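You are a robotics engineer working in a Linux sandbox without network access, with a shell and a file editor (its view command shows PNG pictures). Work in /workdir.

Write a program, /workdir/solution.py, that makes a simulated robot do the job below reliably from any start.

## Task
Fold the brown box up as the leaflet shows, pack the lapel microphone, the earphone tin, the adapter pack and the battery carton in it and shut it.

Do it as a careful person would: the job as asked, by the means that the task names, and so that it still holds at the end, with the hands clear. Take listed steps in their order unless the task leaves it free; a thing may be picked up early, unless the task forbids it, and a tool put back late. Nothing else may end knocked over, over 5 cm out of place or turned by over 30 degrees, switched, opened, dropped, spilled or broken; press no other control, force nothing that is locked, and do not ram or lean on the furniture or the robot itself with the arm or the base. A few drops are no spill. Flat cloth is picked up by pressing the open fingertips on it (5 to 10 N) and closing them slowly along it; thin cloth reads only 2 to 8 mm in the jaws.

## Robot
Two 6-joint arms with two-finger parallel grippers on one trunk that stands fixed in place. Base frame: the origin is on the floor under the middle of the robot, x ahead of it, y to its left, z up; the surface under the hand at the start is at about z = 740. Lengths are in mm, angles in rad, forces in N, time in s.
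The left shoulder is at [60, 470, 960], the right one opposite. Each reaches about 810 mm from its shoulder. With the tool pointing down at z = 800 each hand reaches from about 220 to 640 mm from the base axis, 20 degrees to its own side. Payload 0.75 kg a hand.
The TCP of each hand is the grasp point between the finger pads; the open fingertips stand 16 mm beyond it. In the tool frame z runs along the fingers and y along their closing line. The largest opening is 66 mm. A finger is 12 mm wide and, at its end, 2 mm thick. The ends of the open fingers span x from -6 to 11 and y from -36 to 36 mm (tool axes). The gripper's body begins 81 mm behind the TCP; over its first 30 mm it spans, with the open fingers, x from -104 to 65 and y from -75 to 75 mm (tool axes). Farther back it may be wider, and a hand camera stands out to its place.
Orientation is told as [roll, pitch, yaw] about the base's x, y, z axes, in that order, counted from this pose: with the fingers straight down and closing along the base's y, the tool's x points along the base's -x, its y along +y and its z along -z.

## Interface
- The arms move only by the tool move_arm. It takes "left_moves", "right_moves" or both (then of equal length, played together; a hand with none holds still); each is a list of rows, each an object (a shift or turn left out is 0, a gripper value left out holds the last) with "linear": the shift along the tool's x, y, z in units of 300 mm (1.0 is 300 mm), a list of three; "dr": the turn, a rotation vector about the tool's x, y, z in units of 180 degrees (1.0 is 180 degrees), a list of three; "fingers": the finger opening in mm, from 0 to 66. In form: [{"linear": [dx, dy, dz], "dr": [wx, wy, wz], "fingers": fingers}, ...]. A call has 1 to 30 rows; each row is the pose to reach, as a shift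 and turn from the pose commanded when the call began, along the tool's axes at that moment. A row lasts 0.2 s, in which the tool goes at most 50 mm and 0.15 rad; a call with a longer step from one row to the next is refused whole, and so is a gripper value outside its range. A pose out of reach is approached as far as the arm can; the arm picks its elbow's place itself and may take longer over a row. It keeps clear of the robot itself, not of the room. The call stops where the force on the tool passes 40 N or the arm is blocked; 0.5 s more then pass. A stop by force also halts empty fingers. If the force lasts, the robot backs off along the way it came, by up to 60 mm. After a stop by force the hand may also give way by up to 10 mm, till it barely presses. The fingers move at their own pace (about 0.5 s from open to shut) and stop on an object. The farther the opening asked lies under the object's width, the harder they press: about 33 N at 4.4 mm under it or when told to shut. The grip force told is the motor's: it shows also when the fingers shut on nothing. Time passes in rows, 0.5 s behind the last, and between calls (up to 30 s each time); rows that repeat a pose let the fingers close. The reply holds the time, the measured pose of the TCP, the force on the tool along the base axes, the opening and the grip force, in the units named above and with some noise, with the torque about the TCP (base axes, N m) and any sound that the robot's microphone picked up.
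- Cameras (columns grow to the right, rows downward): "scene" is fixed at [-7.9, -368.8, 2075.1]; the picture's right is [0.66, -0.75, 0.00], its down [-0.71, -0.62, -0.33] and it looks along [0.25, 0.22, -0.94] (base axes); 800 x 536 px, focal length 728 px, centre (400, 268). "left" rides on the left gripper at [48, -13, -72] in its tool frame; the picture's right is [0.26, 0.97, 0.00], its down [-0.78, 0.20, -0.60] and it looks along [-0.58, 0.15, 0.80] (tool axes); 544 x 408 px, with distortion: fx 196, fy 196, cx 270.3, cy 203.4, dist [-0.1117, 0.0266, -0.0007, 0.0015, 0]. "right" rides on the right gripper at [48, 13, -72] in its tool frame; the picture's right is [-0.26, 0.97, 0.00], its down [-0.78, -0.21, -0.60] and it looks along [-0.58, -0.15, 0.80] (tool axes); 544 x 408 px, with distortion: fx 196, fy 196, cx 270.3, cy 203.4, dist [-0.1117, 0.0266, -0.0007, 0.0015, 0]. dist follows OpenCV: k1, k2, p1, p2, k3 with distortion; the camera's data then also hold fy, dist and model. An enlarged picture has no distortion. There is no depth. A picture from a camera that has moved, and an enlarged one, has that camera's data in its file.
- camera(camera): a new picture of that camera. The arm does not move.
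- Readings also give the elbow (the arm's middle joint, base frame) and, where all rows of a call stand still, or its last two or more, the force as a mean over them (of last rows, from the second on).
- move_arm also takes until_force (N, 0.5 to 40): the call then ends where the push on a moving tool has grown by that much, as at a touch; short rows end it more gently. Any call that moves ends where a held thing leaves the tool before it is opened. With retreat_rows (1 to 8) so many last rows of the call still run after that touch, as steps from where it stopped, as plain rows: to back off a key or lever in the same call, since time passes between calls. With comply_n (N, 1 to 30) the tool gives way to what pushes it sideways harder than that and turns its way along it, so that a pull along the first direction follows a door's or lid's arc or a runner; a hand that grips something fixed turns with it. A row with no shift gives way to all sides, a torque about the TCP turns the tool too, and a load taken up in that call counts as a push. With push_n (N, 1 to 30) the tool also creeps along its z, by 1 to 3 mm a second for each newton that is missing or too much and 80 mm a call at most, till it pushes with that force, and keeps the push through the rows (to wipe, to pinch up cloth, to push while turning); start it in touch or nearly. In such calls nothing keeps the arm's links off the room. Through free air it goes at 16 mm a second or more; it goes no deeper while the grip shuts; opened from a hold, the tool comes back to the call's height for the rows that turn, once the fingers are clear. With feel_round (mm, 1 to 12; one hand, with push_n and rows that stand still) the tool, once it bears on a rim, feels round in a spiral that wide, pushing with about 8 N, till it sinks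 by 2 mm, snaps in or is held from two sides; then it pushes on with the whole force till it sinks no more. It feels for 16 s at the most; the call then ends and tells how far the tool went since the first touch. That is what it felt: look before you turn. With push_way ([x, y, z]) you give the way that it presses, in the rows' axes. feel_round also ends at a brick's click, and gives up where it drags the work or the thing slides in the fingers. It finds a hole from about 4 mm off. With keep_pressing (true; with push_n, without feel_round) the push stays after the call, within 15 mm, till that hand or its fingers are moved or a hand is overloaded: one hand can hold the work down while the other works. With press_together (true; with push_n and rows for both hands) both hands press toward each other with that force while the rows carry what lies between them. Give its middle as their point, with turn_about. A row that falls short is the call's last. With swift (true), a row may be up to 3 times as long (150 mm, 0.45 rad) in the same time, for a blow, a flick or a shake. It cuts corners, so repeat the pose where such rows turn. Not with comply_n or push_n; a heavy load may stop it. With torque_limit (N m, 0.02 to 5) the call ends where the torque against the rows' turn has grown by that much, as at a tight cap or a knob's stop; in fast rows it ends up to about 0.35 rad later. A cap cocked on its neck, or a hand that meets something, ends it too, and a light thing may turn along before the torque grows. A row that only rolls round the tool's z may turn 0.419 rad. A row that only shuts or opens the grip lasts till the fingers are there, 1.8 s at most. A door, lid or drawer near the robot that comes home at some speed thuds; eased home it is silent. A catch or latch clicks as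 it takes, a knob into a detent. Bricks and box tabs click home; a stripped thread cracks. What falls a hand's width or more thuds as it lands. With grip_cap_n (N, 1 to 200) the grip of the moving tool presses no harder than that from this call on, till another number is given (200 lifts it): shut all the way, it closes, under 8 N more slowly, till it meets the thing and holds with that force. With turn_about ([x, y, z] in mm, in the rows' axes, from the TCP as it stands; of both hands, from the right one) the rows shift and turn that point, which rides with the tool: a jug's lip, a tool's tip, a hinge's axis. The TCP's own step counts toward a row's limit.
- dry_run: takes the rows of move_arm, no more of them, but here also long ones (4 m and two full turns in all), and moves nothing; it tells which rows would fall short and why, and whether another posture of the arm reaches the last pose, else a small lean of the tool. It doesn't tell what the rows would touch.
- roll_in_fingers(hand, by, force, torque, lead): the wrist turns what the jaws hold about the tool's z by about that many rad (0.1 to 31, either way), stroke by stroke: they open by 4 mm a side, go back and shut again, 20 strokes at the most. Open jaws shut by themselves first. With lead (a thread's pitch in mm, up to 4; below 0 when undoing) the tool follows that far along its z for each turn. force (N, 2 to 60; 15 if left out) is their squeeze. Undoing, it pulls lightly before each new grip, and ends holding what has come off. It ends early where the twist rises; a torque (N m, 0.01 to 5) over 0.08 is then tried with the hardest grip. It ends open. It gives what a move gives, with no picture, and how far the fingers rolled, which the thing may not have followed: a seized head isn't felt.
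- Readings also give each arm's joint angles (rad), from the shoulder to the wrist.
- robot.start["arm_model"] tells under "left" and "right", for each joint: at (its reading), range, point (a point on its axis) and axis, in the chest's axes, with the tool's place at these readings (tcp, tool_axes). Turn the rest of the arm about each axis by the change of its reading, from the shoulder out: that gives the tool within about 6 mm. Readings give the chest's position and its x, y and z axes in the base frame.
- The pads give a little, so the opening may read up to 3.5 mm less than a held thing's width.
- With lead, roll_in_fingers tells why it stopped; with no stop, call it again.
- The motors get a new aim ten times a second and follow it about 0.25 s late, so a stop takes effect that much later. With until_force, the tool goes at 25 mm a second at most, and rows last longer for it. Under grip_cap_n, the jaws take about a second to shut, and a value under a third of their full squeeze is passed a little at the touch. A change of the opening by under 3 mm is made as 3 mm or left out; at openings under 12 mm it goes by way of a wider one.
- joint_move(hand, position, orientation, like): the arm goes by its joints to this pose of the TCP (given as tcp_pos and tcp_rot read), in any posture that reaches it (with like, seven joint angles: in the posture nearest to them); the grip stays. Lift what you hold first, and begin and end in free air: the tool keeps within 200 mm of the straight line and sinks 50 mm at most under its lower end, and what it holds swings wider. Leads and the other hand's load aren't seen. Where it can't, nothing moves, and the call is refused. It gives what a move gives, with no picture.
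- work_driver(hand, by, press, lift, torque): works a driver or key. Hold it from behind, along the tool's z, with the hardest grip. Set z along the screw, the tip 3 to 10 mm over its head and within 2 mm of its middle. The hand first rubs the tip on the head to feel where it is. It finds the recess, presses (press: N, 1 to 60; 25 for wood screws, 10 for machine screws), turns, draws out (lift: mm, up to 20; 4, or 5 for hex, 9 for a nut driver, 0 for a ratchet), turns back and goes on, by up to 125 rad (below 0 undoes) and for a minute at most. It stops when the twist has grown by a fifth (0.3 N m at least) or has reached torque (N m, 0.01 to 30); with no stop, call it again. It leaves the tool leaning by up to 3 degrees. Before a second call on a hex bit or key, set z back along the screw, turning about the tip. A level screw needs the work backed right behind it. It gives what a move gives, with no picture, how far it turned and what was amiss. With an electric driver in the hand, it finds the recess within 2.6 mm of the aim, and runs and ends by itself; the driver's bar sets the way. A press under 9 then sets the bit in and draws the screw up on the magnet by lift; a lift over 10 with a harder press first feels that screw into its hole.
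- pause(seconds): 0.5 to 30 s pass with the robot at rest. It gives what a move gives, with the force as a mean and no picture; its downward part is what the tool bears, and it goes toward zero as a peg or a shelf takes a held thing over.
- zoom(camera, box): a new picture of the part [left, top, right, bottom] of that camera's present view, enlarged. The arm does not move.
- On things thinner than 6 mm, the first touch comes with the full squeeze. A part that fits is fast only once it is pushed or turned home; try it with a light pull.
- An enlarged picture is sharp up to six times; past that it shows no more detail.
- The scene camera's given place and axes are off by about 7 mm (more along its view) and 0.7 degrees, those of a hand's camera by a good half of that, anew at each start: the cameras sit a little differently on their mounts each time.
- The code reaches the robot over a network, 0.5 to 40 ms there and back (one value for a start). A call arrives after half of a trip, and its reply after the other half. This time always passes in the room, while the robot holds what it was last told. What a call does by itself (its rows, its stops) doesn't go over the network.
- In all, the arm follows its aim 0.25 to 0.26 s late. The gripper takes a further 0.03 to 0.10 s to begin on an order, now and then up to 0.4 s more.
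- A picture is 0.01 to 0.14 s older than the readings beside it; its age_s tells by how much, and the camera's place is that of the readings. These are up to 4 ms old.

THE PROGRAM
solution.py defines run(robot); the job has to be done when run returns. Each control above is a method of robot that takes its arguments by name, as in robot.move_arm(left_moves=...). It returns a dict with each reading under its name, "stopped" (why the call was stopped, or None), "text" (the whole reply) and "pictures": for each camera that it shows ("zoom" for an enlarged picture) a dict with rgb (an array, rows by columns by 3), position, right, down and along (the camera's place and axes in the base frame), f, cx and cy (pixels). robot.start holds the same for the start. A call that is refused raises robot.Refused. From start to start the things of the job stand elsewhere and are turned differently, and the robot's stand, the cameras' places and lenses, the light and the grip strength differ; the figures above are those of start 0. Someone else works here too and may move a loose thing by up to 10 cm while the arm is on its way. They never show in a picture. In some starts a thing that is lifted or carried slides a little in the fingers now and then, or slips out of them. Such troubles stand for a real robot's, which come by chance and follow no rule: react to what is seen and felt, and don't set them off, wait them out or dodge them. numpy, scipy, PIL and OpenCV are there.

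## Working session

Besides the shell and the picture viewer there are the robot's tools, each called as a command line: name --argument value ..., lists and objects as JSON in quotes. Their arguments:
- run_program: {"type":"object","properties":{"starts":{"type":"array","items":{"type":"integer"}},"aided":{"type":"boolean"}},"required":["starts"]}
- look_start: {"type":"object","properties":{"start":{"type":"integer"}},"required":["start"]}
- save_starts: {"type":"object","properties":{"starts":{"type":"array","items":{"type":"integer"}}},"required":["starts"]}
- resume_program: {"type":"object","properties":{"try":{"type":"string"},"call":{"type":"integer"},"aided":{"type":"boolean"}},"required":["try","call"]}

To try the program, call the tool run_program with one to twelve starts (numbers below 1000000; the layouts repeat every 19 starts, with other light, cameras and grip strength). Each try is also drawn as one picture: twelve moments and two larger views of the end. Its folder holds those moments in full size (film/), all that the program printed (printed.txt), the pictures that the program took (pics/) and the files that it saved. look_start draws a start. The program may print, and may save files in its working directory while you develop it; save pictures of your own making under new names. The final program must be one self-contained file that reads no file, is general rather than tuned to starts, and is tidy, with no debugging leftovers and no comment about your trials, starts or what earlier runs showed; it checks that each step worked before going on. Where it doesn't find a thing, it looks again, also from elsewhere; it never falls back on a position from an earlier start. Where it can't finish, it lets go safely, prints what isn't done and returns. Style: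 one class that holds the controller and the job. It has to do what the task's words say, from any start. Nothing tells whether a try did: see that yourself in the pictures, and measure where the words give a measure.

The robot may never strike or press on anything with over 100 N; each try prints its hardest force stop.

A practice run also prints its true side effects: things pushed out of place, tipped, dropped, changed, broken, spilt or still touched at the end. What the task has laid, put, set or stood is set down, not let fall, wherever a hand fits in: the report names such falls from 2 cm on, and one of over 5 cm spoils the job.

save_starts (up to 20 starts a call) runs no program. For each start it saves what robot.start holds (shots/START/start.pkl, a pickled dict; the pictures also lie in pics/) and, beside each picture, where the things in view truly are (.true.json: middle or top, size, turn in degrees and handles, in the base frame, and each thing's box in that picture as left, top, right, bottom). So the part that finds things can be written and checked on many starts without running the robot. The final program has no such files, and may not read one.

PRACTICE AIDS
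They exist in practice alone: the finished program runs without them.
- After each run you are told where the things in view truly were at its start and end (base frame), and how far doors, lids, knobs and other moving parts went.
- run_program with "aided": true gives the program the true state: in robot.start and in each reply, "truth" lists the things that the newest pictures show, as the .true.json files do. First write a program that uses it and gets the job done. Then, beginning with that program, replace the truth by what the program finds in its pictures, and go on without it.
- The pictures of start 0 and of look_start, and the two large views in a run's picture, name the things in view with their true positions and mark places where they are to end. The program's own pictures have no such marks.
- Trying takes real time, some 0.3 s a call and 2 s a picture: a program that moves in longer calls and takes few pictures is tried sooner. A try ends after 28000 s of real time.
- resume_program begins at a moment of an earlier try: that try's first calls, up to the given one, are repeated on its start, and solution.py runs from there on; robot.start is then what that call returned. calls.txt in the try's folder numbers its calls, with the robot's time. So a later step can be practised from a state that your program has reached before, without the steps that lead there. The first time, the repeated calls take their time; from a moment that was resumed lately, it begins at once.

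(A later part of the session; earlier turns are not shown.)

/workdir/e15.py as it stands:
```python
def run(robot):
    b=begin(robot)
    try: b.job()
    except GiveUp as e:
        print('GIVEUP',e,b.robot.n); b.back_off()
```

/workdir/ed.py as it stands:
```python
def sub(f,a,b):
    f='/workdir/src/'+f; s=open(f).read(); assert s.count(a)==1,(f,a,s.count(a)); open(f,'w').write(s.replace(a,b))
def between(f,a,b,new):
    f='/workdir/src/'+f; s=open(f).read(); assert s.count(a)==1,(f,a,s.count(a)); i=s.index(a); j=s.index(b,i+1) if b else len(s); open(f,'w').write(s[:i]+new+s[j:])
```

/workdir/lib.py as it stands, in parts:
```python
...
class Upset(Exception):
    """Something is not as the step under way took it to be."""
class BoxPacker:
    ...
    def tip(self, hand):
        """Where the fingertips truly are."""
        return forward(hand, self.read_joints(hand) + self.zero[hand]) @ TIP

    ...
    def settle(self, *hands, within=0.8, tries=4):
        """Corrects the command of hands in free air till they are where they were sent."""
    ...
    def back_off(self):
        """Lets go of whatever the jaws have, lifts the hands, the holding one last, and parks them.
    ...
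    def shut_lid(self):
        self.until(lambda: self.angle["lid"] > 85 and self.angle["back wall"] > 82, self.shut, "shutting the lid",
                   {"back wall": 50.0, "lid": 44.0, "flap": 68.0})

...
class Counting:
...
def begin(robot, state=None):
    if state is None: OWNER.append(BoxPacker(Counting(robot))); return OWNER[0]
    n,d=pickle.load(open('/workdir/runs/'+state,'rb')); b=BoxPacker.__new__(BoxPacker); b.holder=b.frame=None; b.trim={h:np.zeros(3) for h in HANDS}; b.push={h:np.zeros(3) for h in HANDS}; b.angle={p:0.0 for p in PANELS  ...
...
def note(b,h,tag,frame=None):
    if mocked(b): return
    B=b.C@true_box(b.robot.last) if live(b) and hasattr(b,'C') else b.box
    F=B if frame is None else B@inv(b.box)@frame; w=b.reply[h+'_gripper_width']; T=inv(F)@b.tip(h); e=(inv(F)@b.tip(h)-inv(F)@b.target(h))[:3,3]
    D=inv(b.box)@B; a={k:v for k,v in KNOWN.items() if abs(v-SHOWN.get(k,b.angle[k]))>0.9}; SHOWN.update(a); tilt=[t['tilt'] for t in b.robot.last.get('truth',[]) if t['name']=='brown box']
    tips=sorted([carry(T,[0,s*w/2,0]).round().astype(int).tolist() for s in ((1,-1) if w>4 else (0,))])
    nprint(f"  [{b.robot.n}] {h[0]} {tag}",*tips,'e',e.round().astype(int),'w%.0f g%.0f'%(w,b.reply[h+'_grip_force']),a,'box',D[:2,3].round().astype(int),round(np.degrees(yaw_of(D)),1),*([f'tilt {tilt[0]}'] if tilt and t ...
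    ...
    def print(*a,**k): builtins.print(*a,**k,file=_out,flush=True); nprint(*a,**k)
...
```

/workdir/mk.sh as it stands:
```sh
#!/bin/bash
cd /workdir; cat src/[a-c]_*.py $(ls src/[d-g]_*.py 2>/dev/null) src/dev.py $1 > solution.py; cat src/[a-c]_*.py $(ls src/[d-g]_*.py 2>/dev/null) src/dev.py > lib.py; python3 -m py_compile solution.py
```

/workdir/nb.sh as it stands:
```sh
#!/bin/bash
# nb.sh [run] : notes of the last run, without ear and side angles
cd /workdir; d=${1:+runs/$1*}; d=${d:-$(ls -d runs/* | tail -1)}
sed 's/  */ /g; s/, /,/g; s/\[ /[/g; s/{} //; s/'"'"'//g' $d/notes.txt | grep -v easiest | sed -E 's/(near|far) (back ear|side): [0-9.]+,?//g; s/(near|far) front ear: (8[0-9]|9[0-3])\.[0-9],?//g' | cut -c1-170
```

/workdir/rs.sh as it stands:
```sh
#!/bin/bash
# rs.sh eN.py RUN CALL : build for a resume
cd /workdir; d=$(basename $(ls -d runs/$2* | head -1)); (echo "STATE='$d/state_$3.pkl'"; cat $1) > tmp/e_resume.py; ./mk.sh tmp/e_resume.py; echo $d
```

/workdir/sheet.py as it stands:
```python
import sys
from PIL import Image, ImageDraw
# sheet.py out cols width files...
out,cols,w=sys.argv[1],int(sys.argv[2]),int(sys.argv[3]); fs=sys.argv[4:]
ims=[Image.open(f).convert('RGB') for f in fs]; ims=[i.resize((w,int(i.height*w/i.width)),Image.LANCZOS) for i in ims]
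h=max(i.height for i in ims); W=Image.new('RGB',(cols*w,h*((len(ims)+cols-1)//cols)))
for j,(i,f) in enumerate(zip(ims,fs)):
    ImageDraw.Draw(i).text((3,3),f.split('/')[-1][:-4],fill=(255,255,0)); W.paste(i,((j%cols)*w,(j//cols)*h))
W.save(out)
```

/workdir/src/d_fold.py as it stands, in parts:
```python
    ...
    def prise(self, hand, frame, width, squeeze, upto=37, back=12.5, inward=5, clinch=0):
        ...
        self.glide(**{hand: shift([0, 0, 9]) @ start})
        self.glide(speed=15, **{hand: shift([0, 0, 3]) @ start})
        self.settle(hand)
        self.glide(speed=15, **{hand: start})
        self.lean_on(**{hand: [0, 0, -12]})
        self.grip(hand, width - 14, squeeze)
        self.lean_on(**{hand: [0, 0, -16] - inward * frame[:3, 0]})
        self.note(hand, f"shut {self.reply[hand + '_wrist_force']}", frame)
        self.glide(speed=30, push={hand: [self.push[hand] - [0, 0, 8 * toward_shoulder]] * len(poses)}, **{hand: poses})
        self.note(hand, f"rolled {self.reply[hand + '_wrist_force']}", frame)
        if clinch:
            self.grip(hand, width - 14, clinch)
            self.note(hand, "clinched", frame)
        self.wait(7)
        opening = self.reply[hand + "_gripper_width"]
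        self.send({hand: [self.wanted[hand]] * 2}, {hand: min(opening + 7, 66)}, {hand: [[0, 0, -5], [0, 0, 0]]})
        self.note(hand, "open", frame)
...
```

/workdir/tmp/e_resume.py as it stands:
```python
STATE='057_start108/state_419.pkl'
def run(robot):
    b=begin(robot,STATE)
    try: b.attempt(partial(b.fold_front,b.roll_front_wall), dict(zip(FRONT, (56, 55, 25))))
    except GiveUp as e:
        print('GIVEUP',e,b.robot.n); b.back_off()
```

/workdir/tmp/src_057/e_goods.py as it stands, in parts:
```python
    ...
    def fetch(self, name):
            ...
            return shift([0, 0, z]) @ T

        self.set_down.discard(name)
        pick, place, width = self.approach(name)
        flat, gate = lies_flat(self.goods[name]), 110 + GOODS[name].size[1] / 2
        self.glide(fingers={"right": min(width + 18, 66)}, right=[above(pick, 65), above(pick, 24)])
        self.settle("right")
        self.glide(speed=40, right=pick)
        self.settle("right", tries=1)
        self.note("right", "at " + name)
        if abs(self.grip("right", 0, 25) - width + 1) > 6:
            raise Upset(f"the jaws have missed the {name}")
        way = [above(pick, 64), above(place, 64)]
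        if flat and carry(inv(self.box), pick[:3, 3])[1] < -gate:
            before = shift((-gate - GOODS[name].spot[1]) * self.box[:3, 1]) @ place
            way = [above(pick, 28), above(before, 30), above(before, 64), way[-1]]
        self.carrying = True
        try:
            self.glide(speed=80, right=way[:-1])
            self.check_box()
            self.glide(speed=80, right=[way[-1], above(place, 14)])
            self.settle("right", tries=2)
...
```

```bash
cd /workdir && python3 - <<'Q'
from ed import *
sub('d_fold.py','[0, 0, 8 * toward_shoulder]','[0, 0, 6 * toward_shoulder]')
sub('e_goods.py','''        self.settle("right", tries=1)
        self.note("right", "at " + name)
''','''        self.note("right", "at " + name)
        if self.tip("right")[2, 3] > pick[2, 3] + 7:
            raise Upset(f"a finger has come down on the {name}")
        self.settle("right", tries=1)
''')
Q
grep -h "STEP shut" runs/057_start*/out.txt; awk '/STEP shut/{p=1} p' runs/057_start110/notes.txt | sed 's/  */ /g; s/, /,/g; s/\[ /[/g; s/{} //; s/'"'"'//g' | cut -c1-190
```

```text
STEP shut 931
STEP shut 832
STEP shut 861
STEP shut 758
STEP shut 765
STEP shut 752
STEP shut 798
STEP shut 758
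 easiest right -1 19.9
 [764] r stop [-32,-98,36] [34,-98,36] e [1 -1 1] w66 g0 box [0 0] -0.2
 [768] l over [-30,7,103] [36,7,104] e [3 -1 4] w66 g0 {lid: 60.4,back wall: 90.5} box [0 0] 0.1
 [773] r on lid [0,-85,129] [0,-32,123] e [0 0 1] w53 g0 {lid: 61.4,near back ear: 90.0,far back ear: 90.0} box [0 -1] 0.0
 [780] l stop [-31,98,36] [35,98,37] e [2 1 1] w66 g0 box [0 0] 0.1
 [781] r f0 [1. 1. -0.] [1,-82,125] [1,-32,125] e [1 0 3] w50 g0 {lid: 59.3} box [0 0] 0.1
 [782] r f1 [1. 1. -2.] [1,-80,116] [1,-34,122] e [1 -2 0] w46 g1 {flap: 72.8,lid: 61.2} box [0 0] 0.1
 [783] r f2 [1. 2. -3.] [1,-76,111] [1,-34,122] e [1 -2 0] w43 g1 {flap: 85.1} box [0 0] 0.1
 [784] r f3 [2. 3. -3.] [1,-70,109] [1,-34,122] e [1 -2 0] w38 g1 {flap: 97.3,lid: 62.5,back wall: 89.3} box [0 0] 0.1
 [785] r f4 [2. 5. -4.] [1,-65,106] [1,-36,119] e [2 -2 0] w33 g2 {flap: 106.6,lid: 65.5,back wall: 87.3} box [0 0] 0.4
 [786] r insist [2. 5. -4.] [1,-65,106] [1,-36,120] e [2 -2 1] w32 g1 box [0 0] 0.4
 [787] r insist [2. 6. -5.] [1,-65,106] [1,-36,119] e [2 -2 0] w33 g1 box [0 0] 0.4
 [788] r insist [2. 6. -5.] [1,-65,106] [1,-35,120] e [2 -1 1] w33 g1 box [0 0] 0.4
 [789] r f0 [1. 6. -5.] [0,-68,95] [0,-40,111] e [0 -1 1] w32 g1 {lid: 69.5} box [0 0] 0.1
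 [790] r f1 [1. 6. -5.] [0,-71,82] [0,-43,99] e [-1 -1 -1] w33 g2 {lid: 74.1} box [0 0] 0.1
 [791] r f2 [2. 6. -5.] [0,-74,74] [0,-46,91] e [0 0 0] w33 g3 {flap: 102.3,lid: 77.5} box [-1 0] 0.4
 [792] r f3 [2. 6. -5.] [0,-77,65] [0,-48,81] e [0 0 -1] w33 g2 {flap: 97.7,lid: 82.1} box [-1 0] 0.4
 [793] r f0 [1. 5. -4.] [0,-80,61] [0,-46,79] e [0 2 0] w38 g1 {flap: 91.5} box [0 0] 0.1
 [794] r f1 [0. 4. -2.] [-5,-83,61] [-5,-41,79] e [-5 5 0] w45 g0 box [0 -2] 0.1
 [795] r f2 [1. 2. -2.] [-1,-96,68] [-1,-44,78] e [-1 2 0] w52 g0 box [0 -2] 0.1
 [796] r f3 [1. 1. -2.] [1,-102,77] [1,-45,76] e [1 1 1] w56 g1 {lid: 83.6} box [-1 -3] 0.4
 [797] r f4 [1. 1. -3.] [1,-104,80] [1,-48,69] e [0 0 0] w56 g1 {lid: 86.2} box [-1 -3] 0.1
 [798] r f5 [0. 0. -2.] [1,-106,70] [1,-48,58] e [0 0 -1] w59 g0 {flap: 88.9,lid: 90.2} box [-1 -3] 0.1
 [799] r f6 [-0. 0. -1.] [1,-106,62] [1,-48,51] e [0 0 0] w59 g0 {flap: 86.5,lid: 93.2} box [-1 -3] 0.1
 [799] r pressed [1,-106,62] [1,-48,51] e [0 0 0] w59 g0 box [-1 -3] 0.1
SEE 805 shut [428. -57.] 1.1 {front wall: 89.5,wall top: 80.0,inner wall: 99.0,back wall: 87.4,lid: 97.0,flap: 86.9,near side: 90.0,near front ear: 89.5,near back ear: 85.8,near wing: 88.1,f
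```

```bash
cd /workdir && cat > e19.py <<'Q'
def run(robot):
    b=begin(robot,STATE); real=BoxPacker.insist; n=[0]
    def insist(self,*a,**k):
        real(self,*a,**k); n[0]+=1
        if n[0]==1: raise Upset('made up')
    BoxPacker.insist=insist
    try: b.shut_lid()
    except GiveUp as e:
        print('GIVEUP',e,b.robot.n); b.back_off()
Q
./rs.sh e19.py 057_start110 758
```

```text
057_start110
```

resume_program --try "057_start110" --call 758 --aided true

```text
start 110: the program ran to its end; ended at 1482 s after 95 calls; force stops 0; side effects: none; picture: runs/063_start110/film.png
truly, at the start (base frame, mm): brown box middle [466.0, 5.0, 741.0], turned 2.0 degrees; lapel microphone middle [535.0, -276.0, 754.0], turned -93.0 degrees; brown box inside top [466.0, 7.0, 743.0], turned 2.0 degrees; earphone tin middle [454.0, -267.0, 754.0], turned -96.0 degrees; adapter pack middle [380.0, -260.0, 754.0], turned -99.0 degrees; battery carton middle [313.0, -253.0, 753.0], turned -92.0 degrees; brown box left side middle [345.0, 2.0, 741.0], turned to 0.0 degrees (shut 90.0, open 0.0); brown box left back ear middle [342.0, 117.0, 741.0], turned to 0.0 degrees (shut 90.0, open 0.0); goods tray middle [427.0, -265.0, 745.0], turned -96.0 degrees; brown box left front ear middle [348.0, -116.0, 741.0], turned to -0.0 degrees (shut 90.0, open 0.0); brown box back wall middle [463.0, 121.0, 741.0], turned to -0.0 degrees (shut 90.0, open 0.0); brown box left lid wing middle [348.0, 232.0, 741.0], turned to 0.0 degrees (shut 90.0, open 0.0); brown box front wall middle [469.0, -111.0, 741.0], turned to -0.0 degrees (shut 90.0, open 0.0); brown box inner wall middle [470.0, -167.0, 741.0], turned to 0.0 degrees (shut 90.0, open 0.0);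 brown box wall top middle [470.0, -139.0, 741.0], turned to -0.0 degrees (shut 90.0, open 0.0); brown box lid middle [460.0, 232.0, 741.0], turned to 0.0 degrees (shut 90.0, open 0.0)
truly, at the end (base frame, mm): brown box middle [423.0, -44.0, 741.0], turned 1.0 degrees; lapel microphone middle [460.0, -67.0, 753.0], turned -88.0 degrees; brown box inside top [423.0, -42.0, 743.0], turned 1.0 degrees; earphone tin middle [458.0, 8.0, 753.0], turned -95.0 degrees; adapter pack middle [391.0, -70.0, 753.0], turned -89.0 degrees; battery carton middle [387.0, 2.0, 752.0], turned -88.0 degrees; goods tray middle [427.0, -265.0, 745.0], turned -96.0 degrees
truly, parts that move: brown box left side turns from 90 (shut) to 0 (open) degrees: 0 at the start, 0 to 157.7 on the way, 89.8 at the end; brown box left back ear turns from 90 (shut) to 0 (open) degrees: 0 at the start, -68.5 to 145.7 on the way, 89.4 at the end; brown box left front ear turns from 90 (shut) to 0 (open) degrees: -0 at the start, -68.5 to 142.8 on the way, 89.6 at the end; brown box back wall turns from 90 (shut) to 0 (open) degrees: -0 at the start, -0.6 to 90.5 on the way, 87.5 at the end; brown box left lid wing turns from 90 (shut) to 0 (open) degrees: 0 at the start, 0 to 151.6 on the way, 89.3 at the end; brown box front wall turns from 90 (shut) to 0 (open) degrees: -0 at the start, -0.3 to 91.1 on the way, 89.5 at the end; brown box inner wall turns from 90 (shut) to 0 (open) degrees: 0 at the start, -0.2 to 109.7 on the way, 98.9 at the end; brown box wall top turns from 90 (shut) to 0 (open) degrees: -0 at the start, -0 to 98 on the way, 80.1 at the end
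```

```bash
cd /workdir && ./nb.sh | awk '/made up/{p=1} p' | sed 's/front wall: 89.5,wall top: 80.0,inner wall: 99.0,//'
```

```text
 upset: made up
SEE 800 shut [426. -50.] 0.3 {back wall: 23.2,lid: 58.7,flap: 60.2,near wing: 91.2,far wing: 90.0} | misfit 0.09 TRUE {li
SEE 801 shut [426. -45.] 0.8 {back wall: 42.3,lid: 38.4,flap: 61.6,near wing: 87.1,far wing: 98.6} | TRUE {lid: 63,back w
STEP shut 801
 [809] r stop [-30,-96,38] [36,-97,38] e [2 0 2] w66 g0 {flap: 62.2,lid: 63.2,back wall: 84.2,far wing: 97.4} box [0 0] -0.2
 [812] l over [-32,8,99] [35,8,99] e [1 2 -1] w66 g0 {lid: 68.2,back wall: 85.7} box [0 1] -0.1
 [820] r on lid [0,-86,125] [0,-33,121] e [-1 0 -1] w53 g0 {back wall: 86.7} box [0 1] -0.1
 [825] l stop [-31,99,36] [35,100,36] e [2 3 1] w66 g0 {lid: 63.2,back wall: 88.9} box [0 1] -0.1
 [826] r f0 [0. 0. 1.] [1,-84,123] [1,-34,124] e [1 -1 3] w50 g0 {lid: 59.7,back wall: 90.4,} box [0 1] -0.1
 [827] r f1 [1. 1. -1.] [2,-81,116] [2,-34,122] e [1 -1 1] w47 g0 {flap: 71.4,lid: 61.0} box [0 1] -0.1
 [828] r f2 [1. 2. -1.] [2,-77,112] [2,-36,122] e [2 -3 0] w42 g1 {flap: 82.5,lid: 62.4} box [0 1] -0.1
 [829] r f3 [1. 3. -2.] [1,-71,109] [1,-37,121] e [2 -3 0] w36 g1 {flap: 94.5,lid: 64.6,back wall: 88.0} box [0 1] 0.2
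 [830] r f4 [1. 4. -3.] [1,-68,105] [1,-38,119] e [1 -3 0] w34 g1 {flap: 100.6,lid: 66.4,back wall: 87.1} box [0 1] 0.2
 [831] r insist [2. 6. -4.] [1,-68,105] [1,-38,120] e [1 -3 1] w34 g1 box [0 1] 0.2
 [832] r insist [3. 7. -4.] [1,-68,106] [1,-37,121] e [1 -2 1] w34 g1 box [0 1] 0.2
 [833] r insist [3. 6. -4.] [1,-67,106] [1,-37,121] e [1 -2 1] w34 g1 box [0 1] 0.2
 [834] r f0 [3. 6. -4.] [1,-69,96] [1,-39,112] e [1 0 2] w34 g1 {flap: 104.5,lid: 70.4} box [0 1] 0.2
 [835] r f1 [2. 6. -5.] [0,-73,81] [1,-44,98] e [1 -1 -3] w34 g1 {flap: 101.8,lid: 75.5} box [0 0] 0.2
 [836] r f2 [1. 5. -3.] [0,-75,74] [1,-46,91] e [1 0 0] w34 g2 {flap: 98.2,lid: 77.9} box [0 0] 0.2
 [837] r f3 [-0. 4. -2.] [1,-79,65] [1,-49,81] e [0 0 0] w34 g2 {flap: 92.4,lid: 81.8} box [-1 1] 0.2
 [838] r f0 [-0. 4. -2.] [-2,-80,61] [-2,-46,80] e [-3 2 0] w38 g0 {flap: 91.2} box [-1 0] 0.2
 [839] r f1 [0. 4. -2.] [-5,-83,60] [-5,-41,78] e [-5 7 0] w45 g0 box [-1 -1] 0.2
 [840] r f2 [1. 1. -1.] [-2,-43,78] [-1,-94,68] e [-2 4 1] w53 g0 box [-1 -2] 0.2
 [841] r f3 [1. -0. -1.] [1,-103,76] [1,-47,75] e [1 0 0] w56 g0 {lid: 84.2} box [-1 -2] 0.2
 [842] r f4 [0. -1. -1.] [2,-105,80] [2,-50,69] e [2 -1 -1] w56 g0 {lid: 86.3} box [-1 -2] 0.2
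 [843] r f5 [-0. -1. 0.] [2,-106,71] [2,-51,60] e [2 -1 0] w56 g0 {flap: 89.0,lid: 90.0} box [-1 -2] 0.2
 [844] r f6 [-1. -1. 0.] [1,-107,61] [1,-51,50] e [1 -2 -1] w56 g0 {flap: 86.2,lid: 93.5} box [-1 -2] 0.2
 [845] r insist [-1. -0. 1.] [1,-107,60] [1,-51,49] e [0 -2 -2] w56 g0 box [-1 -2] 0.2
 [846] r insist [-1. 0. 2.] [0,-107,60] [1,-51,49] e [0 -2 -2] w56 g0 box [-1 -2] 0.2
 [847] r insist [-1. 0. 3.] [-2,-105,60] [-2,-49,49] e [-2 0 -2] w56 g0 box [-1 -2] 0.2
 [847] r pressed [-2,-105,60] [-2,-49,49] e [-2 0 -2] w56 g0 box [-1 -2] 0.2
SEE 853 shut [426. -47.] 1.1 {back wall: 87.6,lid: 96.8,flap: 87.0,near wing: 87.1,far wing: 98.6} | 
```

```bash
cd /workdir && ls runs | tail -3 && grep SEE runs/063_start110/notes.txt | cut -c1-600 && cat src/b_fit.py && python3 sheet.py tmp/a.png 3 500 runs/063_start110/s_800_shut.png runs/063_start110/s_801_shut.png runs/063_start110/s_853_shut.png
```

```text
061_start108
062_start108
063_start110
SEE 800 shut [426. -50.] 0.3 {'front wall': 89.5, 'wall top': 80.0, 'inner wall': 99.0, 'back wall': 23.2, 'lid': 58.7, 'flap': 60.2, 'near side': 90.0, 'near front ear': 89.5, 'near back ear': 80.6, 'near wing': 91.2, 'far side': 90.0, 'far front ear': 89.5, 'far back ear': 82.0, 'far wing': 90.0} | misfit 0.09 TRUE {'lid': 63, 'near back ear': 89, 'back wall': 84, 'far back ear': 89, 'far wing': 97, 'xy': [1.0, -4.0]}
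SEE 801 shut [426. -45.] 0.8 {'front wall': 89.5, 'wall top': 80.0, 'inner wall': 99.0, 'back wall': 42.3, 'lid': 38.4, 'flap': 61.6, 'near side': 90.0, 'near front ear': 89.5, 'near back ear': 85.6, 'near wing': 87.1, 'far side': 90.0, 'far front ear': 89.5, 'far back ear': 88.1, 'far wing': 98.6} |  TRUE {'lid': 63, 'back wall': 84}
SEE 853 shut [426. -47.] 1.1 {'front wall': 89.5, 'wall top': 80.0, 'inner wall': 99.0, 'back wall': 87.6, 'lid': 96.8, 'flap': 87.0, 'near side': 90.0, 'near front ear': 89.5, 'near back ear': 85.6, 'near wing': 87.1, 'far side': 90.0, 'far front ear': 89.5, 'far back ear': 88.1, 'far wing': 98.6} |  
# ---------------------------------------------------------------- the half-folded box in a picture

FOLDS = [panel for panel in PANELS if panel != "floor"]
SLABS = [(panel, corners) for panel, (*_, corners) in PANELS.items()]
SLABS += [("inner wall", [(s * 70, -193), (s * 69, -196.3), (s * 37.5, -196.3), (s * 36.5, -193)][::s]) for s in (1, -1)]


@cache
def slab_points(step=4.0):
    """The corners of both faces of all slabs, and points along their cut edges with the ways
    these face; each with the number of its slab."""
    corners, cuts = [], []
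    flat = [np.float32(outline) for _, outline in SLABS]
    for i, outline in enumerate(flat):
        corners += [(i, x, y, z) for x, y in outline for z in (0, CARD)]
        for a, b in zip(outline, np.roll(outline, -1, 0)):
            out = unit([a[1] - b[1], b[0] - a[0]])
            out *= np.sign(out @ (a - outline.mean(0)))
            count = int(np.linalg.norm(b - a) / step)
            for p in a + np.outer((np.arange(count) + 0.5) / max(count, 1), b - a):
                if all(cv2.pointPolygonTest(other, tuple(p + out), False) < 0 for other in flat):
                    cuts.append((i, *p, CARD / 2, *out, 0))
    return np.array(corners), np.array(cuts)


def on_slabs(motions, rows, columns=slice(1, 4), moved=1):
    """Points or ways listed with the numbers of their slabs, carried by the slabs' motions."""
    M = motions[rows[:, 0].astype(int)]
    return np.einsum("nij,nj->ni", M[:, :3, :3], rows[:, columns]) + moved * M[:, :3, 3]


def slab_motions(box, angles):
    motions = folded(angles)
    return box @ np.array([motions[panel] for panel, _ in SLABS])


def paint(picture, camera, motions):
    """Which slab (counted from 1) each pixel would show."""
    rows = slab_points()[0]
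    corners = on_slabs(motions, rows)
    px = np.round(16 * (project(picture, camera, corners) - 0.5)).astype(np.int32)
    ends = np.searchsorted(rows[:, 0], np.arange(len(SLABS) + 1))
    shown = np.zeros(picture["rgb"].shape[:2], np.uint8)
    for i in np.argsort(np.add.reduceat(corners[:, 2], ends[:-1]) / np.diff(ends)):
        cv2.fillConvexPoly(shown, cv2.convexHull(px[ends[i]:ends[i + 1]]), int(i) + 1, shift=4)
    return shown


def covered(picture, camera, shapes):
    """The pixels that convex shapes, each given by points in the room, would cover."""
    mask = np.zeros(picture["rgb"].shape[:2], np.uint8)
    for points in shapes:
        px = project(picture, camera, np.asarray(points, float)).clip(-9999, 9999)
        cv2.fillConvexPoly(mask, cv2.convexHull(np.round(px).astype(np.int32)), 1)
    return mask > 0


def rays_of(picture, camera, px):
    """The ways in the room along which pixels look."""
    flat = (px.reshape(-1, 1, 2) - [picture["cx"], picture["cy"]]) / [picture["f"], picture.get("fy", picture["f"])]
    if "dist" in picture:
        flat = cv2.undistortPoints(flat, np.eye(3), np.array(picture["dist"]))
    return flat.reshape(px.shape) @ camera[:3, :2].T + camera[:3, 2]


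def at_height(camera, rays, z):
    """The x and y at which a camera's rays come down to a height."""
    return camera[:2, 3] + rays[..., :2] * (camera[2, 3] - z) / np.maximum(-rays[..., 2:], 1e-3)


def card_evidence(rgb, table, hidden):
    """For each pixel, how much it looks like card (-1 to 1) and like a dark cut edge of it (0 to 1).
    `table` marks where nothing else is brown; `hidden` marks what the arms cover."""
    warm, light = warmth(cv2.GaussianBlur(rgb, (0, 0), 0.6)), np.log(rgb.mean(2, dtype=np.float32) + 10)
    warm = (warm - np.percentile(warm[table & ~hidden & (light > 4)], 25)) / 0.1 - 1
    like = np.where((light < 3.2) | (warm > 4), np.minimum(warm, 0), 1.3 * warm).clip(-1, 1)
    dark = cv2.morphologyEx(light, cv2.MORPH_BLACKHAT, cv2.getStructuringElement(cv2.MORPH_ELLIPSE, (7, 7)))
    dark = np.minimum(cv2.GaussianBlur(dark, (0, 0), 1) / 0.3, 1) * np.clip(2 * cv2.GaussianBlur(like, (0, 0), 1.5) + 0.8, 0, 1)
    like = 0.55 * like + 0.45 * cv2.dilate(like, np.ones((3, 3), np.uint8))      # painted slabs come out half a pixel too wide
    return np.where(hidden, 0, np.where(table, like, np.minimum(like, -0.05))), np.where(hidden, 0.2, dark)


def likeness(picture, camera, evidence, box, angles):
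    """How well a box so placed and folded explains the picture."""
    like, dark = evidence
    motions, cuts = slab_motions(box, angles), slab_points()[1]
    shown = paint(picture, camera, motions)
    points = on_slabs(motions, cuts)
    sight = camera[:3, 3] - points
    facing = (on_slabs(motions, cuts, slice(4, 7), 0) * sight).sum(1) / np.linalg.norm(sight, axis=1)
    px = project(picture, camera, points)
    column, row = np.clip(px, 0, np.array(shown.shape[::-1]) - 1).astype(int).T
    expected = 0.7 * np.maximum(facing, 0) * (shown[row, column] == cuts[:, 0] + 1)
    return cv2.mean(like, shown)[0] * cv2.countNonZero(shown) + 25 * expected @ (sample(dark, px) - expected / 2)


def climb(score, x, moves, steps):
    """Goes uphill along the given moves, in ever smaller steps. Gives the score and the place."""
    best = score(x)
    for step in steps:
        for _ in range(12):
            before = best
            for move in moves:
                for sign in (step, -step):
                    gone = False
                    while (value := score(x + sign * move)) > best:
                        best, x, gone = value, x + sign * move, True
                    if gone:
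                        break
            if best < before + 5:
                break
    return best, x


def fit_box(picture, camera, evidence, box, guesses, loose):
    """The box's pose and fold angles that explain a picture best. Each guess holds all angles, and
    only the `loose` ones may change; those on which the guesses differ are searched for most widely."""
    known, guesses = guesses[0], np.array([[0, 0, 0] + [guess[fold] for fold in loose] for guess in guesses])
    doubtful = np.ptp(guesses, axis=0) > 1
    middle = carry(box, [0, 70 * np.cos(np.radians(known["back wall"])), 0])

    def unpack(x):
        return shift([*x[:2], 0] + middle) @ pose(rz(x[2] / 150), 0) @ shift(-middle) @ box, {**known, **dict(zip(loose, x[3:]))}

    def score(x):
        surprise = np.log1p(((x - guesses) / np.where(doubtful, 8, 3))[:, 3:] ** 2).sum(1).min()
        return likeness(picture, camera, evidence, *unpack(x)) - 20 * surprise

    def best(results):
        return max(results, key=lambda result: result[0])[1]

    placing = list(np.eye(3 + len(loose))[:3])
    bends = [{fold: 0.35 if fold in ("back wall", "lid") else 1} for fold in loose]
    bends += [{"back wall": 1, "lid": -1.2}, {"front wall": 1, "wall top": -1}, {"front wall": 1, "wall top": -2}, {"wall top": 2, "inner wall": -2.2}]
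    bending = [np.r_[0, 0, 0, [bend.get(fold, 0) for fold in loose]] for bend in bends if set(bend) <= set(loose)]
    starts = [climb(score, guess, placing, (16, 4, 1)) for guess in guesses]
    x = best(starts)
    if doubtful.any():
        tries = np.tile([x, guesses[0]], (50 * min(doubtful.sum(), 3) ** 2, 1))
        tries[:, doubtful] = np.random.default_rng(0).uniform(guesses.min(0) - 12, guesses.max(0) + 12, tries.shape)[:, doubtful]
        tries = [start for _, start in starts] + sorted(tries, key=score)[-3:]
        x = best(climb(score, start, placing + [bend for bend in bending if bend[doubtful].any()], (4, 1.5)) for start in tries)
    for _ in range(2):
        for i, fold in enumerate(loose):
            tries = np.tile(x, (64, 1))
            tries[1:, 3 + i] = np.linspace(-60 if "ear" in fold else -4, 120, 63)
            x = max(tries, key=score)
        x = climb(score, x, placing + bending, (2, 1, 0.4))[1]
    return unpack(x)


def misfit(picture, camera, evidence, box, angles):
    """The share of a box's outline along which the picture shows no card inside or card outside."""
    shown = paint(picture, camera, slab_motions(box, angles))
    solid, near, far = (shown > 0).astype(np.uint8), np.ones((7, 7), np.uint8), np.ones((15, 15), np.uint8)
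    inside = (cv2.erode(solid, near) > cv2.erode(solid, far)) & (shown != 1)
    outside = cv2.dilate(solid, far) > cv2.dilate(solid, near)
    return ((evidence[0][inside] < -0.5).sum() + (evidence[0][outside] > 0.5).sum()) / (outside.sum() + 1) if outside.any() else 1.0
```

View /workdir/tmp/a.png

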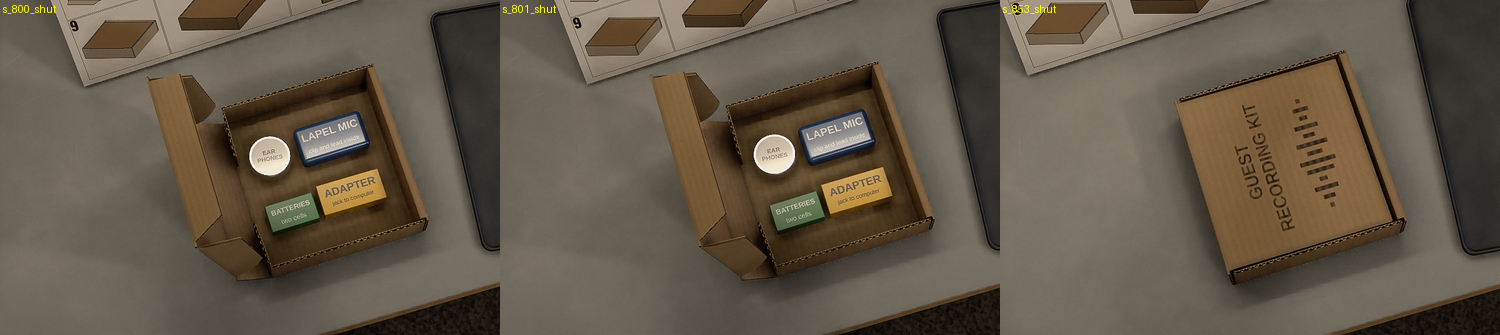

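```bash
cd /workdir && ./mk.sh e15.py
```

```text
(no output)
```

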